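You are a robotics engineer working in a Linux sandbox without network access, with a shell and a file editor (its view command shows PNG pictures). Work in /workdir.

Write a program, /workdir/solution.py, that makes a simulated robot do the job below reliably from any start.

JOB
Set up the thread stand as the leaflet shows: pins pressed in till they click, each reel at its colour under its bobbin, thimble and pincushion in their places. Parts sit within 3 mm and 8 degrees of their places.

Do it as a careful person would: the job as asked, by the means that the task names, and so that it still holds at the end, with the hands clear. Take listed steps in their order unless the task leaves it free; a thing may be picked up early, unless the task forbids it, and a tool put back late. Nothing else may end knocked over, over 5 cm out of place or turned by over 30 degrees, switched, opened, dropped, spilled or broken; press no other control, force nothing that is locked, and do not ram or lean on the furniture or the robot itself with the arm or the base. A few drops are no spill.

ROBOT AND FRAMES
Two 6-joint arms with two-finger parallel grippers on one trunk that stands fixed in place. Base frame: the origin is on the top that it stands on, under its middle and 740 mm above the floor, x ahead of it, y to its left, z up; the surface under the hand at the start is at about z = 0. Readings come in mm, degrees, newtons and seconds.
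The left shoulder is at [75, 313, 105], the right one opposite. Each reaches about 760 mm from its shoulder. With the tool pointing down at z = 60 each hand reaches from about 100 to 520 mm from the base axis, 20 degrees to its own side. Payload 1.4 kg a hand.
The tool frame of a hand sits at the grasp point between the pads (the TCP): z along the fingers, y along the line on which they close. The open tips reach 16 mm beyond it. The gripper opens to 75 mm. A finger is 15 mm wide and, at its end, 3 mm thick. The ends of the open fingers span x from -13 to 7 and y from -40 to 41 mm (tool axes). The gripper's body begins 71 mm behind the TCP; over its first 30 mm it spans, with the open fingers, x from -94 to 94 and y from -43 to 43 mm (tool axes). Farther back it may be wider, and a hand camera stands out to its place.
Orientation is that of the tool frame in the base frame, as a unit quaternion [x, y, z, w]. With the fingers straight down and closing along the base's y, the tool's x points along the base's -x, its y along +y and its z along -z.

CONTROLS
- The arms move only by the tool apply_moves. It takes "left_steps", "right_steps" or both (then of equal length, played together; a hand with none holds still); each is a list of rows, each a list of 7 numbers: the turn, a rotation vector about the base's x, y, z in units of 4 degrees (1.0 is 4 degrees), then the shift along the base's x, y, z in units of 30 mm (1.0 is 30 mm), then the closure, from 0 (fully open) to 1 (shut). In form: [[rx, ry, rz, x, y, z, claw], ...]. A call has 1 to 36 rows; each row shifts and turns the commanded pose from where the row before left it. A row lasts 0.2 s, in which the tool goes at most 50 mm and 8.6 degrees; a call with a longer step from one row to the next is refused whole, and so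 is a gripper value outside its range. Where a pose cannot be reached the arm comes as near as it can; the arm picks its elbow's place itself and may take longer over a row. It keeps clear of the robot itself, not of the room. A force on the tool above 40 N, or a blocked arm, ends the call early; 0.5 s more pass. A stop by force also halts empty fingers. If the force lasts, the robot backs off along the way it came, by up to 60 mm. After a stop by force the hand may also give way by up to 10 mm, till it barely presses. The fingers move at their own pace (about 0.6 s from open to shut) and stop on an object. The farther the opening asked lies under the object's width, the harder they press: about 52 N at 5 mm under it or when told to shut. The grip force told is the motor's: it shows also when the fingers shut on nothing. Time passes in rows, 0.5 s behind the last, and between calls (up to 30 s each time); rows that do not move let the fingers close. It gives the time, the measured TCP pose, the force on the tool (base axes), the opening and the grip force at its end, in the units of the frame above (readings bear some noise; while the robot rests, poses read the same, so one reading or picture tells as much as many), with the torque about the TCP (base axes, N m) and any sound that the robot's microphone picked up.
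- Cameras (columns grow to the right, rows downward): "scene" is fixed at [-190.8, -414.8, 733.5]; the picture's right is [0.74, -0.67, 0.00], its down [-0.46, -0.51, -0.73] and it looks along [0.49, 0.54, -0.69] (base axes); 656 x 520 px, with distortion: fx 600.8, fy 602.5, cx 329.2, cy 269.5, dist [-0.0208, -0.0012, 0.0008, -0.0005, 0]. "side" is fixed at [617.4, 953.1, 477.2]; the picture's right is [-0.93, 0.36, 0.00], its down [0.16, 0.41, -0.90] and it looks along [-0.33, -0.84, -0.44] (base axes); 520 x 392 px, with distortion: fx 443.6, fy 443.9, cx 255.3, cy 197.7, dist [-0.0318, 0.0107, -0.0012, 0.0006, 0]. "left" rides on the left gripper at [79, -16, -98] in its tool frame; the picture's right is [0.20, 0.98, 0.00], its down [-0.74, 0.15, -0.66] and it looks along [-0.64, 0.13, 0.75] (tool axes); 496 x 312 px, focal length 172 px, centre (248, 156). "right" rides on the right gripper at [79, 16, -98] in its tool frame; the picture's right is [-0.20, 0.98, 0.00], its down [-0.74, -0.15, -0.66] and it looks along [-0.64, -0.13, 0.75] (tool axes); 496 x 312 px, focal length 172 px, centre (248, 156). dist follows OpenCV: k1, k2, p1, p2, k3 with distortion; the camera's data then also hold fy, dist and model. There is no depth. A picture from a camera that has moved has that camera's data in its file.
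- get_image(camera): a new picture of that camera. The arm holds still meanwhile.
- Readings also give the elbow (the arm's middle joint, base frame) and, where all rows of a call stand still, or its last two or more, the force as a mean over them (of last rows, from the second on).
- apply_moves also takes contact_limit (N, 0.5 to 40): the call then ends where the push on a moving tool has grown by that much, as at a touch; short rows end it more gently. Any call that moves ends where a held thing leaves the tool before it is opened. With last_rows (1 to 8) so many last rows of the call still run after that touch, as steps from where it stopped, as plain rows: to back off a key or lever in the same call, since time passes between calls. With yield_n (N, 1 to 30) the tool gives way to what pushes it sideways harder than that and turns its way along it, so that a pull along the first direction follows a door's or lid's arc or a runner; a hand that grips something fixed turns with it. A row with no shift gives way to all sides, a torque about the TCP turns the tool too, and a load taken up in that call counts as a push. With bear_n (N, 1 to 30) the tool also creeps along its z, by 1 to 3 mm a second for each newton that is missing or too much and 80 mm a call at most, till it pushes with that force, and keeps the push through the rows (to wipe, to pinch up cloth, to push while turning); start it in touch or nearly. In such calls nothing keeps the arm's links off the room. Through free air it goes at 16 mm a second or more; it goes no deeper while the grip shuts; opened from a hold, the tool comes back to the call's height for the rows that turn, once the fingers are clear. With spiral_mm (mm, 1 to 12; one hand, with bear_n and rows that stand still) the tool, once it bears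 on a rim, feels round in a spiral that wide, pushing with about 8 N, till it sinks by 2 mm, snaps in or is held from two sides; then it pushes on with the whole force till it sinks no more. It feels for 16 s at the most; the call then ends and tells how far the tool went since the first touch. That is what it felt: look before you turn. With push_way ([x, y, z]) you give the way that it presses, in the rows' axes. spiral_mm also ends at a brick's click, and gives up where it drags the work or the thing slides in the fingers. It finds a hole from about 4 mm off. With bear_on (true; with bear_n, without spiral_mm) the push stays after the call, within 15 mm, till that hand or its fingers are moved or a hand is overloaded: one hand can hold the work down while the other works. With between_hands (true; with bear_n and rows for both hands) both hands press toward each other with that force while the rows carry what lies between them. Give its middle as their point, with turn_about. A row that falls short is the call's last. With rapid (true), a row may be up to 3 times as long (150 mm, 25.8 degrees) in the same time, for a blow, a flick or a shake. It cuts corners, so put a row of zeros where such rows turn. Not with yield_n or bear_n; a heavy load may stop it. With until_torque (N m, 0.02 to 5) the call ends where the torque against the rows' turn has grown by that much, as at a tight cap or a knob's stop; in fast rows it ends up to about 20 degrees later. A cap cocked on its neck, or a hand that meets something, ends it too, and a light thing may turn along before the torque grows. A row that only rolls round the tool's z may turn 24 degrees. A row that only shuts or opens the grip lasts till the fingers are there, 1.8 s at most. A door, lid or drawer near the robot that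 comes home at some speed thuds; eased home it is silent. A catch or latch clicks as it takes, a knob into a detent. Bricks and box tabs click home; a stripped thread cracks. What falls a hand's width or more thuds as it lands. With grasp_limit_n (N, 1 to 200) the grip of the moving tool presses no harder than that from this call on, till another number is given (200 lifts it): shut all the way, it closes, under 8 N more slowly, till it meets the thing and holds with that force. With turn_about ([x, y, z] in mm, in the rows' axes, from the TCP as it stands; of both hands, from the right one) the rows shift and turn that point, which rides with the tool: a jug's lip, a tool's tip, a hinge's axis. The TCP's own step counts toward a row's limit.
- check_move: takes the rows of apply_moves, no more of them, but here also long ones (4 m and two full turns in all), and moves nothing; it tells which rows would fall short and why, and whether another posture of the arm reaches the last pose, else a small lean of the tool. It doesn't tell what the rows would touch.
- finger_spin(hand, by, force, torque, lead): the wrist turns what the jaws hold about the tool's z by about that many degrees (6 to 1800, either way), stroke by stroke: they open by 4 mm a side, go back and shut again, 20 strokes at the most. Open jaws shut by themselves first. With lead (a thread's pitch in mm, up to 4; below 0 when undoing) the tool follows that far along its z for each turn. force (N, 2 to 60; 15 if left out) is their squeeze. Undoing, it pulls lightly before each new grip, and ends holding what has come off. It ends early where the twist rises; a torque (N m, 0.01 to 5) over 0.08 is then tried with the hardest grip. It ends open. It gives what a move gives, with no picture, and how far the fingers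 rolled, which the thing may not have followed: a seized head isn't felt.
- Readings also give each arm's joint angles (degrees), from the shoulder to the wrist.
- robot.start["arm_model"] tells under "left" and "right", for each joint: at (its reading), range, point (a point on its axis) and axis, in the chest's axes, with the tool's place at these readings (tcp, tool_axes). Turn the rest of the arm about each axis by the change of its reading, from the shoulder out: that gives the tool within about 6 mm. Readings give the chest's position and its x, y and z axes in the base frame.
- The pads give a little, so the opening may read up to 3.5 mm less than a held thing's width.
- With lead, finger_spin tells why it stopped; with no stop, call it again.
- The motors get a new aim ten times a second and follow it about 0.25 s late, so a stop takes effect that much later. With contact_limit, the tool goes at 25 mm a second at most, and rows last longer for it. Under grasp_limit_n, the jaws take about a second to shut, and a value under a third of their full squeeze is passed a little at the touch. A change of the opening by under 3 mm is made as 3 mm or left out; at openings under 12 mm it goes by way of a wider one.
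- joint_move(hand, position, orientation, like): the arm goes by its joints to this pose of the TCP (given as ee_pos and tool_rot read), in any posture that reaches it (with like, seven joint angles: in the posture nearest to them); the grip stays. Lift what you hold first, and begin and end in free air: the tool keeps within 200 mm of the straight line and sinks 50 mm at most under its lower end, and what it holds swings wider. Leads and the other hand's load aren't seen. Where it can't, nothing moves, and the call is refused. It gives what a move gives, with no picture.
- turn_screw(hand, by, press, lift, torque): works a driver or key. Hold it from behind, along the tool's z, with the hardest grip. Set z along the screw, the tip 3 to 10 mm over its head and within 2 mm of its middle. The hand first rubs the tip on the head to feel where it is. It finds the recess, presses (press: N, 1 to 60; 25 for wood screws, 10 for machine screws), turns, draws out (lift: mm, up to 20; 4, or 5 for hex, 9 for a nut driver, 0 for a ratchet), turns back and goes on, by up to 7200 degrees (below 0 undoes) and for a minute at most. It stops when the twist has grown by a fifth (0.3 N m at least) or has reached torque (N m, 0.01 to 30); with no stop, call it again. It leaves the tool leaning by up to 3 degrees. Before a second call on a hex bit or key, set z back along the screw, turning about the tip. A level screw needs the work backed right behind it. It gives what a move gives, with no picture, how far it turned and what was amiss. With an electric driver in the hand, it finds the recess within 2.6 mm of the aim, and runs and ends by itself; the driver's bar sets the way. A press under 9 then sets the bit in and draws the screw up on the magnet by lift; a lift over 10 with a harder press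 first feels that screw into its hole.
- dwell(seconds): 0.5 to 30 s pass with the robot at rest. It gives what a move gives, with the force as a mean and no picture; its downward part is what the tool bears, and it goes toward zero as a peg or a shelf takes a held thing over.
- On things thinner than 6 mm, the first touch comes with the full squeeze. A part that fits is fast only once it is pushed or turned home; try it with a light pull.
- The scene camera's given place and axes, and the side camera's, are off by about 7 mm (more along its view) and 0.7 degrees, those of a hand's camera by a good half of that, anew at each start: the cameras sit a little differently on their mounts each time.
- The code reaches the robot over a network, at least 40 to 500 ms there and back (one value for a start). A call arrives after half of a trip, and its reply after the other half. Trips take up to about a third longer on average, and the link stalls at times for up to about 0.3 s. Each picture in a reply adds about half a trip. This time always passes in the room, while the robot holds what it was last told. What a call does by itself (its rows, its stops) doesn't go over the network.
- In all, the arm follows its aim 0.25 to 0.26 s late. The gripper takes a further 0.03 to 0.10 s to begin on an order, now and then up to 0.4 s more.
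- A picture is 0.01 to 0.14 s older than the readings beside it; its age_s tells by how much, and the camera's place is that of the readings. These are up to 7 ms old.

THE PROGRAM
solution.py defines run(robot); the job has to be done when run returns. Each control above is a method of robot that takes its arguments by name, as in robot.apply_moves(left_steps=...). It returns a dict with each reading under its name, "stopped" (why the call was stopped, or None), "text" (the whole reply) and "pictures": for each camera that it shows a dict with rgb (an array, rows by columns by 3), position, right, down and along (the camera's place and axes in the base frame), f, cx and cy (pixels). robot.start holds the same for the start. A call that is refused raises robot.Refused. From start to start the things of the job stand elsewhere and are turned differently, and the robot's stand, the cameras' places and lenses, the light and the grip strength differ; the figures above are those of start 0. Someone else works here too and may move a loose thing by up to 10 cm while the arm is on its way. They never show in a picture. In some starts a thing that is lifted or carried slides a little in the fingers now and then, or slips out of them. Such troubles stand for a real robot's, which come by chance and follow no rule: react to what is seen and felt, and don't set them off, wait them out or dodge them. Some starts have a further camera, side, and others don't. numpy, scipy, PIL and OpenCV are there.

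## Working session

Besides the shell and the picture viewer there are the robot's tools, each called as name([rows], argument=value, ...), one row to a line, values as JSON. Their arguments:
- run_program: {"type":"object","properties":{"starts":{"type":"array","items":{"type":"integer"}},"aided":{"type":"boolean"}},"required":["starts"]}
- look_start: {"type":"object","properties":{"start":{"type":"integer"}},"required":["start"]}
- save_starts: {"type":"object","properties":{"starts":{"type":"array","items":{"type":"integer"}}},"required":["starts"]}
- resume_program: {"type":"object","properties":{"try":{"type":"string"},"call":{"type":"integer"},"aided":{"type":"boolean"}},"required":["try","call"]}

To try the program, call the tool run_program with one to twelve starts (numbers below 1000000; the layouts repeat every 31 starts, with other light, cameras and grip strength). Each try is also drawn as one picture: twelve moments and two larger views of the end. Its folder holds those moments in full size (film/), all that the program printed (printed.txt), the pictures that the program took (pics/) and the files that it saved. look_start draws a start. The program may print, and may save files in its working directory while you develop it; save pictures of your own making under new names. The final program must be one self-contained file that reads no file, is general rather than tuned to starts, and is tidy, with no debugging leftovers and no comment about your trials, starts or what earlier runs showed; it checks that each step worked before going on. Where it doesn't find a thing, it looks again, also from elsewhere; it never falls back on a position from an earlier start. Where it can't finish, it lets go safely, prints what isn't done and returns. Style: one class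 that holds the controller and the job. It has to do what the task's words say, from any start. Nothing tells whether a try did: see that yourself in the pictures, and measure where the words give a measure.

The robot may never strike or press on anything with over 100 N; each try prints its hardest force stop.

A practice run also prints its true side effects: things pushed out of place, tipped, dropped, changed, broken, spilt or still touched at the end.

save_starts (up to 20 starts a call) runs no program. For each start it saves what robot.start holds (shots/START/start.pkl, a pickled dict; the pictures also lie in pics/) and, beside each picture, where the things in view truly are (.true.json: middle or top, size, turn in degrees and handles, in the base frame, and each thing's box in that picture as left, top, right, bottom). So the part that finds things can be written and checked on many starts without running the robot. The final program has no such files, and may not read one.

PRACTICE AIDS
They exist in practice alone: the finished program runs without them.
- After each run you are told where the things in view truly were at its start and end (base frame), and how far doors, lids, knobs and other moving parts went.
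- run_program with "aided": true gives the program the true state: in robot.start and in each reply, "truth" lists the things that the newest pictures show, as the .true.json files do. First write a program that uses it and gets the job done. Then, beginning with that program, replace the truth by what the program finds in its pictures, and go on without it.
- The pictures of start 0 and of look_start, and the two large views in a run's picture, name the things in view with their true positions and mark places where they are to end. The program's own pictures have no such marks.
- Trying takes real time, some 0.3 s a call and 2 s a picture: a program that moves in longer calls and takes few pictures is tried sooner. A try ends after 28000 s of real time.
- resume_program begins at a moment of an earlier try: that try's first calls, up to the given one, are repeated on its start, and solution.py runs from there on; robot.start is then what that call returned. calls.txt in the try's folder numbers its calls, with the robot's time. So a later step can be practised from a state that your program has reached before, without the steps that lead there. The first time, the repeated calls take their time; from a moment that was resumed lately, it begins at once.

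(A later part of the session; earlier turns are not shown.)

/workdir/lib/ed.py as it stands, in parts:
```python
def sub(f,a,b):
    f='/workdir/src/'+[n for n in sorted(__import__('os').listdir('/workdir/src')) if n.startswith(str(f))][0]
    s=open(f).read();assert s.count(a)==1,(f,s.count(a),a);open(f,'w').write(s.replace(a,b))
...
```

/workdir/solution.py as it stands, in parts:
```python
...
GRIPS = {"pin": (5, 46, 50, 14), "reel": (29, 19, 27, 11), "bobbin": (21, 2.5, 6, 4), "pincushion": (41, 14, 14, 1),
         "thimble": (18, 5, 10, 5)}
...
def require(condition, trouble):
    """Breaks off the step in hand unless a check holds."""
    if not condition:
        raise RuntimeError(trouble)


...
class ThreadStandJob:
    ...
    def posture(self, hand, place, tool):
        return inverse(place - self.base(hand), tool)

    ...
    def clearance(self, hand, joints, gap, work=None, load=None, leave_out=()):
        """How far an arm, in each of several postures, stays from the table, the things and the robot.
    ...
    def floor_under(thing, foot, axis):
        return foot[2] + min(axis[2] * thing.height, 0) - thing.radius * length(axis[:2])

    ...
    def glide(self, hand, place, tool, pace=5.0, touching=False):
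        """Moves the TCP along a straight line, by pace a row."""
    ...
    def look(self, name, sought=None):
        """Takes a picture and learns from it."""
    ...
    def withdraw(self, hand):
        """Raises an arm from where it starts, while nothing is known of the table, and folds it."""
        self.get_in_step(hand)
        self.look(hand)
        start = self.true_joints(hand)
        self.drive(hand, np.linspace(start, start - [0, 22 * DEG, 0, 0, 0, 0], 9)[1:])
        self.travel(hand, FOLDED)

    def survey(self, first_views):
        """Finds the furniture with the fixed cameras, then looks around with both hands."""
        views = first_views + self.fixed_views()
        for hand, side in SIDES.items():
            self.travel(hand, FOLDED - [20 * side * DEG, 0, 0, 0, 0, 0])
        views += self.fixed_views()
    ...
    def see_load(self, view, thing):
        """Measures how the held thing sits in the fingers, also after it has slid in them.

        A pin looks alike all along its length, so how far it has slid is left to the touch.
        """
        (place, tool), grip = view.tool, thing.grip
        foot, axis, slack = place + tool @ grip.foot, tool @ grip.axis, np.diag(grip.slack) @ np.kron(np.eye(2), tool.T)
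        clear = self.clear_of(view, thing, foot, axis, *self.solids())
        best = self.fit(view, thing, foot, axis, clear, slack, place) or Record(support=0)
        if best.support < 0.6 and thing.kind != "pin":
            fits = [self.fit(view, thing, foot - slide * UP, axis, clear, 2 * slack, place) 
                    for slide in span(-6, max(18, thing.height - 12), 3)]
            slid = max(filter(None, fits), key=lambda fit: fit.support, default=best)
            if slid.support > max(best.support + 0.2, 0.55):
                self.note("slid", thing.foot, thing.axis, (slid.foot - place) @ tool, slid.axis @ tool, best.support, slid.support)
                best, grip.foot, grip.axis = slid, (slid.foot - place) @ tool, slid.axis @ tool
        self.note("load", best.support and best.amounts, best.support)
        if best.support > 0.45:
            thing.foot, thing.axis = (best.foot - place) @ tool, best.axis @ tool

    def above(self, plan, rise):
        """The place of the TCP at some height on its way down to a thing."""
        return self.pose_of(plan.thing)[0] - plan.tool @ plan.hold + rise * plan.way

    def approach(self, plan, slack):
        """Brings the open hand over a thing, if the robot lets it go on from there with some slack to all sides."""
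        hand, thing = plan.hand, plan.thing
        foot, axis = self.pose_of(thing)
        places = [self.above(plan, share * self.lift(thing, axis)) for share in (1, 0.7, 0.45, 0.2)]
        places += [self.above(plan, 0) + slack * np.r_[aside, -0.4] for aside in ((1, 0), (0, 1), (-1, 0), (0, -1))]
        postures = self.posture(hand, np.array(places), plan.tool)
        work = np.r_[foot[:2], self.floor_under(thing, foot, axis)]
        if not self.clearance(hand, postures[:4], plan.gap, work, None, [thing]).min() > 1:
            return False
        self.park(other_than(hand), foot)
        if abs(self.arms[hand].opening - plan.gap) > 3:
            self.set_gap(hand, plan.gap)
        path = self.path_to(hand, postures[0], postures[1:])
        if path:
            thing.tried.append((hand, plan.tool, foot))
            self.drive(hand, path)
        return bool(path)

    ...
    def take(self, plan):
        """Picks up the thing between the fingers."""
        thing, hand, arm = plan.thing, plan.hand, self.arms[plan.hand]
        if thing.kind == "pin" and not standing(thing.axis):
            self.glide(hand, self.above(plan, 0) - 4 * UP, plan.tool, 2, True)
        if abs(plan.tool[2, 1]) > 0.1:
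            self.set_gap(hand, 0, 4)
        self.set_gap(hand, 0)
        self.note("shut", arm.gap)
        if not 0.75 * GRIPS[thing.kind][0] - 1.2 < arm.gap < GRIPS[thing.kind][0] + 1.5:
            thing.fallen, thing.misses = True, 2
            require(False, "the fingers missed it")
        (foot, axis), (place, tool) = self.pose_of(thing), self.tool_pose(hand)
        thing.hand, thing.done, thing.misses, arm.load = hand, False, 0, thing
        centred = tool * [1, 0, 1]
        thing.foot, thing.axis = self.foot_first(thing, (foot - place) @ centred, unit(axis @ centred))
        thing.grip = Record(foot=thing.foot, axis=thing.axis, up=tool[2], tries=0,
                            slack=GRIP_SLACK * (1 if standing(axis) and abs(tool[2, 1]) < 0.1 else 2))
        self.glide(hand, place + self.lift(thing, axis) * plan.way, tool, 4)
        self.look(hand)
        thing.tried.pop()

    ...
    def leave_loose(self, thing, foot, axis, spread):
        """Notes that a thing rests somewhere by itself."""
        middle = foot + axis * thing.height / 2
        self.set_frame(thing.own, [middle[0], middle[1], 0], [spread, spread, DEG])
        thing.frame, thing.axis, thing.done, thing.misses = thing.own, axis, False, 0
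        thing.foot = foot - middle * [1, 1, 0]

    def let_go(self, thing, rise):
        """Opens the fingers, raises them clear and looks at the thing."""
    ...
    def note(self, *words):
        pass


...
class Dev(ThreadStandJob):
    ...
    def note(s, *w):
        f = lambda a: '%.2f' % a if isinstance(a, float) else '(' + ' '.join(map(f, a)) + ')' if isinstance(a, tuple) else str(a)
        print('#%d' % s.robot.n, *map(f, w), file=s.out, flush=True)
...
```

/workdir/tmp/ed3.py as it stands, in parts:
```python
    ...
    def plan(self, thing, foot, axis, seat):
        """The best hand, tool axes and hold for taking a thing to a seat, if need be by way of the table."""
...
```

```bash
cd /workdir && cat src/4_motion.py src/dev.py && cat tmp/x_drop2.py
```

```text
    # ---------------------------------------------------------------- moves

    def commands_for(self, hand, path, push):
        """The motors' commands that lead through true postures, allowing for the joints' errors, droop and play."""
        arm, path = self.arms[hand], np.asarray(path)
        motors = self.motor_joints(hand, path) + lead_for(path, push)
        commands, reached, way = [arm.command], arm.joints.copy(), np.zeros(6)
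        for target in motors:
            moving = np.abs(target - reached) > 0.07 * DEG
            way, reached = np.where(moving, np.sign(target - reached), way), np.where(moving, target, reached)
            lead = np.where(moving, PLAY * way, np.clip(commands[-1] - target - arm.bias, -PLAY, PLAY))
            commands.append(np.clip(target + arm.bias + lead, LIMITS[0] + 0.5 * DEG, LIMITS[1] - 0.5 * DEG))
        turns, shifts = steps_between(commands)
        counts = np.maximum(length(turns) / (7.5 * DEG), length(shifts) / 44).astype(int) + 2
        return np.concatenate([np.linspace(a, b, n)[1:] for a, b, n in zip(commands, commands[1:], counts)]), way

    def rows_for(self, hand, commands):
        arm = self.arms[hand]
        turns, shifts = steps_between([arm.command, *commands])
        return np.c_[turns / (4 * DEG), shifts / 30, np.full(len(shifts), 1 - arm.opening / FULL_GAP)].tolist()

    def drive(self, hand, path, touching=False, push=0.0):
        """Leads an arm through true postures, one a row."""
        arm = self.arms[hand]
        commands, way = self.commands_for(hand, path, push)
        for batch in np.split(commands, range(36, len(commands), 36)):
            self.take_readings(self.robot.apply_moves(**{f"{hand}_steps": self.rows_for(hand, batch)}))
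            row = self.barred_row(hand, batch, self.reply["text"])
            if self.reply["stopped"]:
                arm.command, arm.in_step = arm.joints, False
            else:
                arm.command = batch[-1] if row is None else self.reached([arm.command, *batch][row:row + 2])
                arm.in_step &= row is None
            require(not arm.load or self.has(hand, arm.load), "it left the fingers")
            if not np.any(push):
                require(row is None, f"the {hand} arm fell short")
                require(not self.bumped, f"the {hand} arm was stopped")
        if not touching:
            arm.bias = arm.bias + 0.5 * np.abs(way) * np.clip(arm.command - arm.joints - PLAY * way - arm.bias,
                                                              -1.5 * DEG, 1.5 * DEG)

    def barred_row(self, hand, commands, answer):
        """The row that the robot does not let an arm reach, if any. Its posture is avoided for a while."""
        found = re.search(r"(?:fall short|as the arm can): rows? (\d+)", answer)
        if not found:
            return None
        row = min(int(found[1]), len(commands)) - 1
        self.arms[hand].barred = np.r_[self.arms[hand].barred[-30:], [commands[row]]]
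        return row

    def reached(self, ends):
        """The command at which the last call's row between two commands has fallen short."""
        found = re.search(r"short by ([\d.]+) mm", self.reply["text"])
        left = float(found[1]) / max(length(steps_between(ends)[1][0]), 1) if found else 1
        return ends[1] + min(left, 1) * (ends[0] - ends[1])

    def has(self, hand, thing):
        return self.arms[hand].gap > 0.4 * GRIPS[thing.kind][0]

    def get_in_step(self, hand):
        """Tells the arm where it is as an absolute pose, if it is let, so that its commanded pose is known again."""
        arm = self.arms[hand]
        if not arm.in_step:
            command = np.clip(arm.joints + arm.bias, LIMITS[0] + DEG, LIMITS[1] - DEG)
            place, tool = forward(command, shoulder(hand))
            with contextlib.suppress(self.robot.Refused):
                self.take_readings(self.robot.joint_move(hand=hand, position=place.tolist(),
                                                         orientation=Rotation.from_matrix(tool).as_quat().tolist()))
                arm.command, arm.in_step = command, True

    def path_to(self, hand, goal, beyond=()):
        """A clear path to a posture, or None. The robot has to allow it, and also some postures beyond it."""
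        arm, margins = self.arms[hand], [16, 9, 4]
        self.get_in_step(hand)
        for _ in range(6 * np.isfinite([goal, *beyond]).all()):
            way, path = self.route(hand, goal, margins[0]), []
            if way is None:
                del margins[0]
                if not margins:
                    break
                continue
            for a, b in zip(way, way[1:]):
                places = forward(np.linspace(a, b, 9))[0]
                count = max(length(np.diff(places, axis=0)).sum() / 26, np.abs(b - a).sum() / (5 * DEG))
                shares = np.linspace(0, 1, int(count) + 5)[1:]
                path += list(a + (shares - 0.45 * np.sin(2 * np.pi * shares) / (2 * np.pi))[:, None] * (b - a))
            commands = self.commands_for(hand, [*path, *beyond], 0)[0]
            last = len(commands) - len(beyond)
            commands = np.r_[commands[:last][::-(last // (36 - len(beyond)) + 1)][::-1], commands[last:]]
            row = self.check(hand, commands)
            if row is None:
                arm.trail = np.r_[arm.trail[-24:], way[:-1]]
                return path
            if row >= len(commands) - 2 - len(beyond):
                break
            if row < 3:
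                self.back_off(hand)
        return None

    def check(self, hand, commands):
        """The first of some commands that the robot would not let an arm reach, if any."""
        answer = self.robot.check_move(**{f"{hand}_steps": self.rows_for(hand, commands)})["text"]
        if "short" in answer: self.note("barred", hand, len(commands), answer[answer.find("(row"):][:80])
        return self.barred_row(hand, commands, answer)

    def back_off(self, hand):
        """Turns one joint of an arm that is hemmed in toward more room, if the robot allows it."""
        arm, joints = self.arms[hand], np.r_[np.eye(6)[:4], -np.eye(6)[:4]]
        paths = self.true_joints(hand) + joints[:, None] * span(0, 12, 3)[:, None] * DEG
        room = np.array([self.clearance(hand, path, arm.gap, load=arm.load) for path in paths])
        for k in np.argsort(-room.mean(1)):
            if room[k].min() > min(room[k, 0] - 1, 9) and self.leeway(hand, paths[k, -1]) > 0:
                if self.check(hand, self.commands_for(hand, paths[k], 0)[0]) is None:
                    self.note("back off", hand, k, room[k])
                    self.drive(hand, paths[k])
                    return

    def travel(self, hand, goal, beyond=()):
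        """Takes an arm through free air to a posture."""
        path = self.path_to(hand, goal, beyond)
        require(path, f"the {hand} arm finds no clear way")
        self.drive(hand, path)

    def glide(self, hand, place, tool, pace=5.0, touching=False):
        """Moves the TCP along a straight line, by pace a row."""
        start, axes = self.tool_pose(hand)
        twist = spin_of(tool @ axes.T)
        shares = np.linspace(0, 1, int(max(length(place - start) / pace, length(twist) / (2 * DEG))) + 2)[1:, None]
        path = self.posture(hand, start + shares * (place - start), spin(shares * twist) @ axes)
        require(np.isfinite(path).all(), "it is out of reach")
        self.drive(hand, path, touching)

    def trim(self, hand, point, place, tool, tolerance):
        """Brings a point of the tool to where a pose would put it, by moving as few joints as will do."""
        goal = place + tool @ point
        for attempt in range(7):
            joints = self.true_joints(hand)
            places, axes, now = chain(joints, self.base(hand))
            here = places[6] + now @ point
            weights = np.array([1, 1, 0.5, 25, 25, 6])
            miss = np.r_[goal - here, spin_of(tool @ now.T)] * weights
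            if length(miss) < tolerance or attempt == 6 or miss[2] < 0 and self.reply[f"{hand}_ft_force"][2] > 3.5:
                break
            slope = np.r_[np.cross(axes, here - places[:6]).T, axes.T] * weights[:, None]
            options = []
            for used in itertools.product((0, 1), repeat=6):
                step = np.linalg.lstsq(np.r_[slope * used, 8 * np.eye(6)], np.r_[miss, np.zeros(6)], rcond=None)[0]
                step[np.abs(step) < 0.08 * DEG] = 0
                jerk = ((slope * JERK * (step != 0)) ** 2).sum()
                options.append((length(miss - slope @ step) ** 2 + 0.5 * jerk, step))
            step = min(options, key=lambda option: option[0])[1]
            if not step.any():
                break
            self.drive(hand, [joints + step] * 2)

    def set_gap(self, hand, gap, squeeze=200):
        arm = self.arms[hand]
        arm.opening = float(np.clip(gap, 0, FULL_GAP))
        rows = [[0] * 6 + [1 - arm.opening / FULL_GAP]] * 3
        self.take_readings(self.robot.apply_moves(**{f"{hand}_steps": rows}, grasp_limit_n=squeeze))

    def look(self, name, sought=None):
        """Takes a picture and learns from it."""
        view = self.view_of(name, self.robot.get_image(camera=name)["pictures"][name])
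        arm = self.arms.get(name)
        if arm and arm.tips_seen < 3 and arm.gap > 60 and not arm.load:
            self.calibrate_camera(view)
            self.mask_arms(view)
        if arm and arm.load:
            self.see_load(view, arm.load)
        self.see(view, sought)
        return view



import pickle, time, traceback, os
np.set_printoptions(precision=2, suppress=True, linewidth=200)
class Spy:
    def __init__(s, robot): s.r, s.n, s.start, s.Refused, s.truth, s.log = robot, 0, robot.start, robot.Refused, None, []
    def __getattr__(s, name):
        def call(**k):
            s.n += 1
            t = time.time(); r = getattr(s.r, name)(**k); r['real'] = time.time() - t
            if name == 'get_image' and r.get('truth'): s.truth = r['truth']
            s.log.append((s.n, name, k, {a: b for a, b in r.items() if a != 'pictures'}))
            return r
        return call
class Dev(ThreadStandJob):
    def __init__(s, robot):
        s.out = open('notes.txt', 'w'); s.snaps = open('snaps.pkl', 'wb'); s.t0 = time.time()
        super().__init__(Spy(robot))
    def note(s, *w):
        f = lambda a: '%.2f' % a if isinstance(a, float) else '(' + ' '.join(map(f, a)) + ')' if isinstance(a, tuple) else str(a)
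        print('#%d' % s.robot.n, *map(f, w), file=s.out, flush=True)
    def recover(s, hand):
        try: super().recover(hand)
        except Exception as e: s.note('MORE', repr(e)[:200]); raise
    def attempt(s, step, *a):
        def inner(*a):
            try: return step(*a)
            except (RuntimeError, s.robot.Refused): raise
            except Exception: print(traceback.format_exc()[-700:]); raise
        return super().attempt(inner, *a)
    def dump(s): return {k: v for k, v in s.__dict__.items() if k not in ('robot', 'out', 'snaps', 'reply')}
    def view_of(s, name, picture):
        pickle.dump((s.robot.n, name, {k: v for k, v in picture.items() if k != 'rgb'}, s.dump(), s.robot.truth), s.snaps)
        return super().view_of(name, picture)
    def restore(s, path, call):
        with open(path, 'rb') as f:
            while True:
                n, _, _, d, _ = pickle.load(f)
                if n == call: break
        s.__dict__.update(d); s.robot.n = n; s.t0 = time.time()
    def go(s):
        try: s.main()
        except Exception: print(traceback.format_exc()[-900:])
        s.note('real', time.time() - s.t0, 'cpu', time.process_time(), 'MB', __import__('resource').getrusage(0).ru_maxrss // 1000)
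        pickle.dump((s.robot.log, s.dump()), open('log.pkl', 'wb')); s.snaps.close()
    def main(s): s.work()
def run(robot): Dev(robot).go()

class Drop(Dev):
    """Test harness: lets go of things soon after they are lifted, once each."""
    dropped=()
    def drive(s, hand, path, touching=False, push=0.0):
        arm=s.arms[hand];t=arm.load
        if t and getattr(s,'carrying',0) and t.name not in s.dropped and len(path)>3 and s.rng.random()<RATE[t.kind]*s.carrying:
            s.dropped+=(t.name,);k=int(min(len(path)*s.rng.uniform(.6,1.1),s.rng.uniform(6,18)) if s.carrying<1 else s.rng.uniform(2,min(len(path),17)))
            super().drive(hand,path[:max(k,2)])
            s.note('DROP',t.name,*s.pose_of(t))
            s.set_gap(hand,arm.gap+2.5);s.set_gap(hand,0)
            require(False,'dropped')
        super().drive(hand,path,touching,push)
    def carry(s,thing,seat,tool):
        s.carrying=1 if seat.entry else 0
        try: super().carry(thing,seat,tool)
        finally: s.carrying=0
    def take(s,plan):
        s.carrying=.35
        try: super().take(plan)
        finally: s.carrying=0
    def main(s):
        s.rng=np.random.default_rng(int(abs(s.robot.start['left_ee_pos'][0])*10));s.work()
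RATE=dict(pin=.25,reel=.17,bobbin=.17,thimble=.5,pincushion=.3)
def run(robot): Drop(robot).go()
```

```bash
cd /workdir && sed -n 1,135p src/0_head.py
```

```text
"""Sets up the thread stand: pins, reels, bobbins, pincushion and thimble.

One Kalman filter holds the errors of the arms and cameras and the places of all things. Every
picture corrects it, and every move is planned from it. Lengths are in mm, angles in radians.
"""
import contextlib
import itertools
import re
from types import SimpleNamespace as Record

import cv2
import numpy as np
from scipy.sparse.csgraph import dijkstra
from scipy.spatial.transform import Rotation

DEG = np.pi / 180
UP = np.array([0.0, 0.0, 1.0])

# The arms. Joint angles are counted so that the same chain serves both of them.
SIDES = {"left": 1, "right": -1}
LINKS = np.array([[20, 0, 105], [0, 0, 264], [245, 0, 60], [0, 0, -74], [0, 0, 0], [-44, 0, -166.25]])
AXES = (2, 1, 1, 1, 0, 2)
MASSES = np.array([1.2, 1.0, 0.4, 0.4, 0.7])
LIMITS = np.radians([[-148, -88, -88, -178, -88, -118], [148, 118, 85, -2, 88, 118]])
PLAY = np.radians([0.32, 0.62, 0.46, 0.38, 0.38, 0.45])
JERK = np.radians([0.05, 0.1, 0.13, 0.18, 0.18, 0.18])
STIFFNESS = np.array([80, 80, 80, 10, 10, 10.0])
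FOLDED, RAISED = np.radians([[0, -33, 20, -10, 0, 0], [0, -4, -4, -12, 0, 0]])
DOWN = np.diag([-1.0, 1.0, -1.0])
FULL_GAP = 75.0

# An arm's share of the filter: joint offsets, sag, backlash, camera mount, what these leave over, the shift of its
# base, and errors that grow with the joints' angles. Whatever the offsets are, the TCP is about where it reads when
# the arm is at home.
OFFSET, SAG, LASH, MOUNT, WOBBLE = slice(0, 6), slice(6, 10), 10, slice(11, 17), slice(17, 23)
BASE, GAIN = slice(23, 26), slice(26, 30)
ARM_MEAN = np.r_[np.zeros(6), np.radians([0.0, 0.1, 0.5, 1.5, -0.15]), np.zeros(12), 2, 0, 3, np.zeros(4)]
ARM_SPREAD = np.r_[np.radians([0.7, 0.9, 1.1, 2.7, 2.2, 2.5, 0.25, 0.3, 0.8, 1.5, 0.08]), 3.5, 2.5, 3.7,
                   np.radians([0.4] * 3 + [0.08, 0.11, 0.11, 0.16, 0.16, 0.16]), 3, 3, 4,
                   np.radians([0.2, 0.35, 0.35, 0.35])]
HOME = np.radians([0, 26, -16, -9, 0, 0])

# Colour classes after white balance: range of hue and least saturation.
TABLE_COLOUR = np.array([200.0, 192.0, 168.0])
HUES = {"red": (-11, 18, 0.18), "yellow": (39.5, 64, 0.36), "green": (66, 175, 0.13), "blue": (185, 238, 0.16),
        "purple": (240, 305, 0.13), "pink": (-58, -5, 0.13), "wood": (20, 41, 0.38)}
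COLOURS = ("red", "yellow", "green", "blue", "purple", "pink")

# Round things: convex parts from bottom to top, each a colour class and its (radius, height) rings. Some parts show
# only when a thing is not in its usual position, and some look different when it has toppled.
SHAPES = {
    "reel": [("own", [(13.9, 3.2), (13.9, 39.7)]), ("white", [(15, 39.7), (15, 42)]), (None, [(4.2, 42)])],
    "bobbin": [("own", [(10.15, 0.1), (10.15, 11.9)]), ("own", [(10.4, 11.9)]), (None, [(3.8, 11.9)])],
    "pincushion": [("wood", [(20.7, 0), (20.7, 19.4)]), ("red", [(19.4, 19.4), (20.5, 24.9), (14.6, 33), (4, 36)]),
                   (None, [(3.6, 37.6)])],
    "thimble": [("dull", [(9.2, 0.3), (8, 17.8)]), ("steel", [(8, 17.8), (5.9, 20.8), (0.5, 21.7)])],
    "pin": [("brass", [(5.5, 14.5), (5.5, 15.2)]), ("brass", [(2.5, 15.2), (2.5, 74.2), (1.4, 77.8)])],
    "dot": [("own", [(5.4, 0)])],
    "hole": [("shade", [(3.2, 0)])],
    "mast": [("odd", [(49.7, 4.5), (49.7, 43)])],
}
BARE = {"pin": [("brass", [(2.2, 0), (2.5, 1), (2.5, 14.5)])], "reel": [("white", [(15, 0), (15, 2.3)])],
        "thimble": [("dark", [(7.3, 0)])]}
TOPPLED = {"white": None, "dull": "glint", "steel": "glint"}
SIZES = {"reel": (15, 42), "bobbin": (10.5, 12), "pincushion": (21, 37), "thimble": (9.5, 22),
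         "pin": (3, 79), "dot": (5.4, 0), "hole": (3.2, 0), "mast": (49.7, 45)}

# How a thing is taken: its width between the pads, how far over its foot the fingers end when it stands,
# how far from its foot they take it when it lies, and how much higher they may end where room is short.
GRIPS = {"pin": (5, 46, 50, 14), "reel": (29, 19, 27, 11), "bobbin": (21, 2.5, 6, 4), "pincushion": (41, 14, 14, 1),
         "thimble": (18, 5, 10, 5)}
ALIKE = ("reel", "bobbin")
GRIP_SLACK = np.array([0.8, 0.6, 0.8, DEG, 1.5 * DEG, DEG])
YAWS, TILTS = np.arange(0, 360, 7.5) * DEG, np.arange(-50, 66, 5) * DEG

# Where a hand looks around: bearing and distance from its shoulder, turn and tilt of the tool.
LOOKOUTS = [(-70, 200, 0, 10), (-50, 230, -85, 8), (-35, 230, 0, 10), (-25, 330, 0, 25), (-15, 240, 85, 8),
            (5, 230, 0, 10), (5, 230, -85, 8), (15, 320, 0, 25), (45, 230, 0, 10), (60, 230, 85, 8), (85, 230, 0, 10)]

# The directions in which a wall may stand.
BEARINGS = np.array([[np.cos(angle), np.sin(angle), 0] for angle in np.arange(-105, 106, 15) * DEG])

# Places in the frames of the stand and of the pins' holder.
HOLES = np.array([[x, y, z] for y, z in ((-33, 24), (41, 48)) for x in (-105, -40, 25)], float)
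DOTS = HOLES + [0, -27, 0.5]
RECESS, PEG = np.array([97.0, 37.0, 38.0]), np.array([97.0, -37.0, 24.0])
SOCKETS = np.array([[x, y, 8] for y in (-25, 25) for x in (-50, 0, 50)], float)

# How a thing goes on: its foot's height over the surface when seated, how far over that it enters,
# and how far off the middle it still finds its way.
FITS = {"pin": (-14, 14, 1.3), "reel": (1.5, 63.5, 2.2), "bobbin": (43.5, 21.5, 1.9), "pincushion": (0, 10, 1.4),
        "thimble": (0, 14, 2.2)}
STEEPEST = {"pin": 51 * DEG, "bobbin": 33 * DEG, "thimble": 38 * DEG}
PIN_SLOPE = -0.05
LEAFLET_LEAN = 28 * DEG
MAST_LEAN = -0.33
DETOUR, CRAMPED = 25.0, 7.0


def require(condition, trouble):
    """Breaks off the step in hand unless a check holds."""
    if not condition:
        raise RuntimeError(trouble)


def turn(axis, angle):
    """Rotation matrices about one coordinate axis."""
    angle = np.asarray(angle, float)
    i, j = (axis + 1) % 3, (axis + 2) % 3
    matrix = np.zeros(angle.shape + (3, 3))
    matrix[..., axis, axis] = 1
    matrix[..., i, i] = matrix[..., j, j] = np.cos(angle)
    matrix[..., j, i], matrix[..., i, j] = np.sin(angle), -np.sin(angle)
    return matrix


def spin(vector):
    return Rotation.from_rotvec(vector).as_matrix()


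def spin_of(matrix):
    return Rotation.from_matrix(matrix).as_rotvec()


def length(vectors):
    return np.linalg.norm(vectors, axis=-1)


def unit(vectors):
    return vectors / np.maximum(length(vectors), 1e-9)[..., None]


def standing(axis):
    return bool(axis[2] > 0.97)
```

```bash
cd /workdir && cp -r src src_bak12 && cat lib/ed.py && PYTHONPATH=lib python - <<'E'
from ed import *
sub('5_job', '''        postures = self.posture(hand, np.array(places), plan.tool)
        work = np.r_[foot[:2], self.floor_under(thing, foot, axis)]
        if not self.clearance(hand, postures[:4], plan.gap, work, None, [thing]).min() > 1:
            return False
''', '''        postures = self.posture(hand, np.array(places), plan.tool)
        work = np.r_[foot[:2], self.floor_under(thing, foot, axis)]
        if not self.clearance(hand, postures[:4], plan.gap, work, None, [thing]).min() > 1:
            return False
        shut = self.posture(hand, self.above(plan, 0)[None], plan.tool)
        if plan.gap and not self.clearance(hand, shut, GRIPS[thing.kind][0], work, None, [thing]) > -1:
            self.note("in between", thing.name)
            return False
''')
sub('5_job', '''        self.note("load", best.support and best.amounts, best.support)
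        if best.support > 0.45:
''', '''        self.note("load", best.support and best.amounts, best.support)
        grip.support = best.support
        if best.support > 0.45:
''')
sub('5_job', '''        self.look(hand)
        thing.tried.pop()

''', '''        self.look(hand)
        if thing.grip.support < 0.15 and thing.kind != "pin":
            self.glide(hand, place, tool, 3, True)
            self.leave_loose(thing, foot, axis, 5)
            self.let_go(thing, 20)
            thing.fallen, thing.misses = True, 2
            require(False, "something else was in the fingers")
        thing.tried.pop()

''')
sub('5_job', '''"""Picks up the thing between the fingers."""''', '''"""Picks up the thing between the fingers. What turns out to be something else is put back."""''')
E
python fin.py solution.py && wc solution.py && python -c "import solution"; cat fin.py
```

```text
def sub(f,a,b):
    f='/workdir/src/'+[n for n in sorted(__import__('os').listdir('/workdir/src')) if n.startswith(str(f))][0]
    s=open(f).read();assert s.count(a)==1,(f,s.count(a),a);open(f,'w').write(s.replace(a,b))
def between(f,a,b,new):
    f='/workdir/src/'+[n for n in sorted(__import__('os').listdir('/workdir/src')) if n.startswith(str(f))][0]
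    s=open(f).read();i=s.index(a);j=s.index(b,i+len(a)) if b else len(s);open(f,'w').write(s[:i]+new+s[j:])
unread fields set()
2221 lines
  2220  14683 123338 solution.py
"""Builds the tidy solution (notes stripped) into the given path and lints it."""
import sys,glob,re,ast
s=''.join(open(f).read() for f in sorted(glob.glob('/workdir/src/[0-9]*.py')))
s=s.replace('''\n    def note(self, *words):\n        pass\n''','')
s='\n'.join(l.rstrip() for l in s.split('\n') if 'self.note(' not in l)
tree=ast.parse(s);open(sys.argv[1],'w').write(s)
for i,l in enumerate(s.split('\n'),1):
    if len(l)>120: print('long',i,l.strip()[:70])
for f in ast.walk(tree):
    if isinstance(f,ast.FunctionDef):
        names=[n for n in ast.walk(f) if isinstance(n,ast.Name)]
        loads={n.id for n in names if isinstance(n.ctx,ast.Load)}
        un=({n.id for n in names if isinstance(n.ctx,ast.Store)}|{a.arg for a in f.args.args})-loads-{'_'}
        if un: print('unused in',f.name,un)
        if len(re.findall(r'\b'+f.name+r'\b',s))<2 and f.name not in('run','__init__'): print('unused function',f.name)
for n in tree.body:
    if isinstance(n,ast.Assign):
        for m in ast.walk(n.targets[0]):
            if isinstance(m,ast.Name) and len(re.findall(r'\b'+m.id+r'\b',s))<2: print('unused const',m.id)
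keys={k.arg for n in ast.walk(tree) if isinstance(n,ast.Call) and getattr(n.func,'id','')=='Record' for k in n.keywords}
keys|={n.attr for n in ast.walk(tree) if isinstance(n,ast.Attribute) and isinstance(n.ctx,ast.Store)}
print('unread fields',keys-{n.attr for n in ast.walk(tree) if isinstance(n,ast.Attribute) and isinstance(n.ctx,ast.Load)})
print(len(s.split('\n')),'lines')
```

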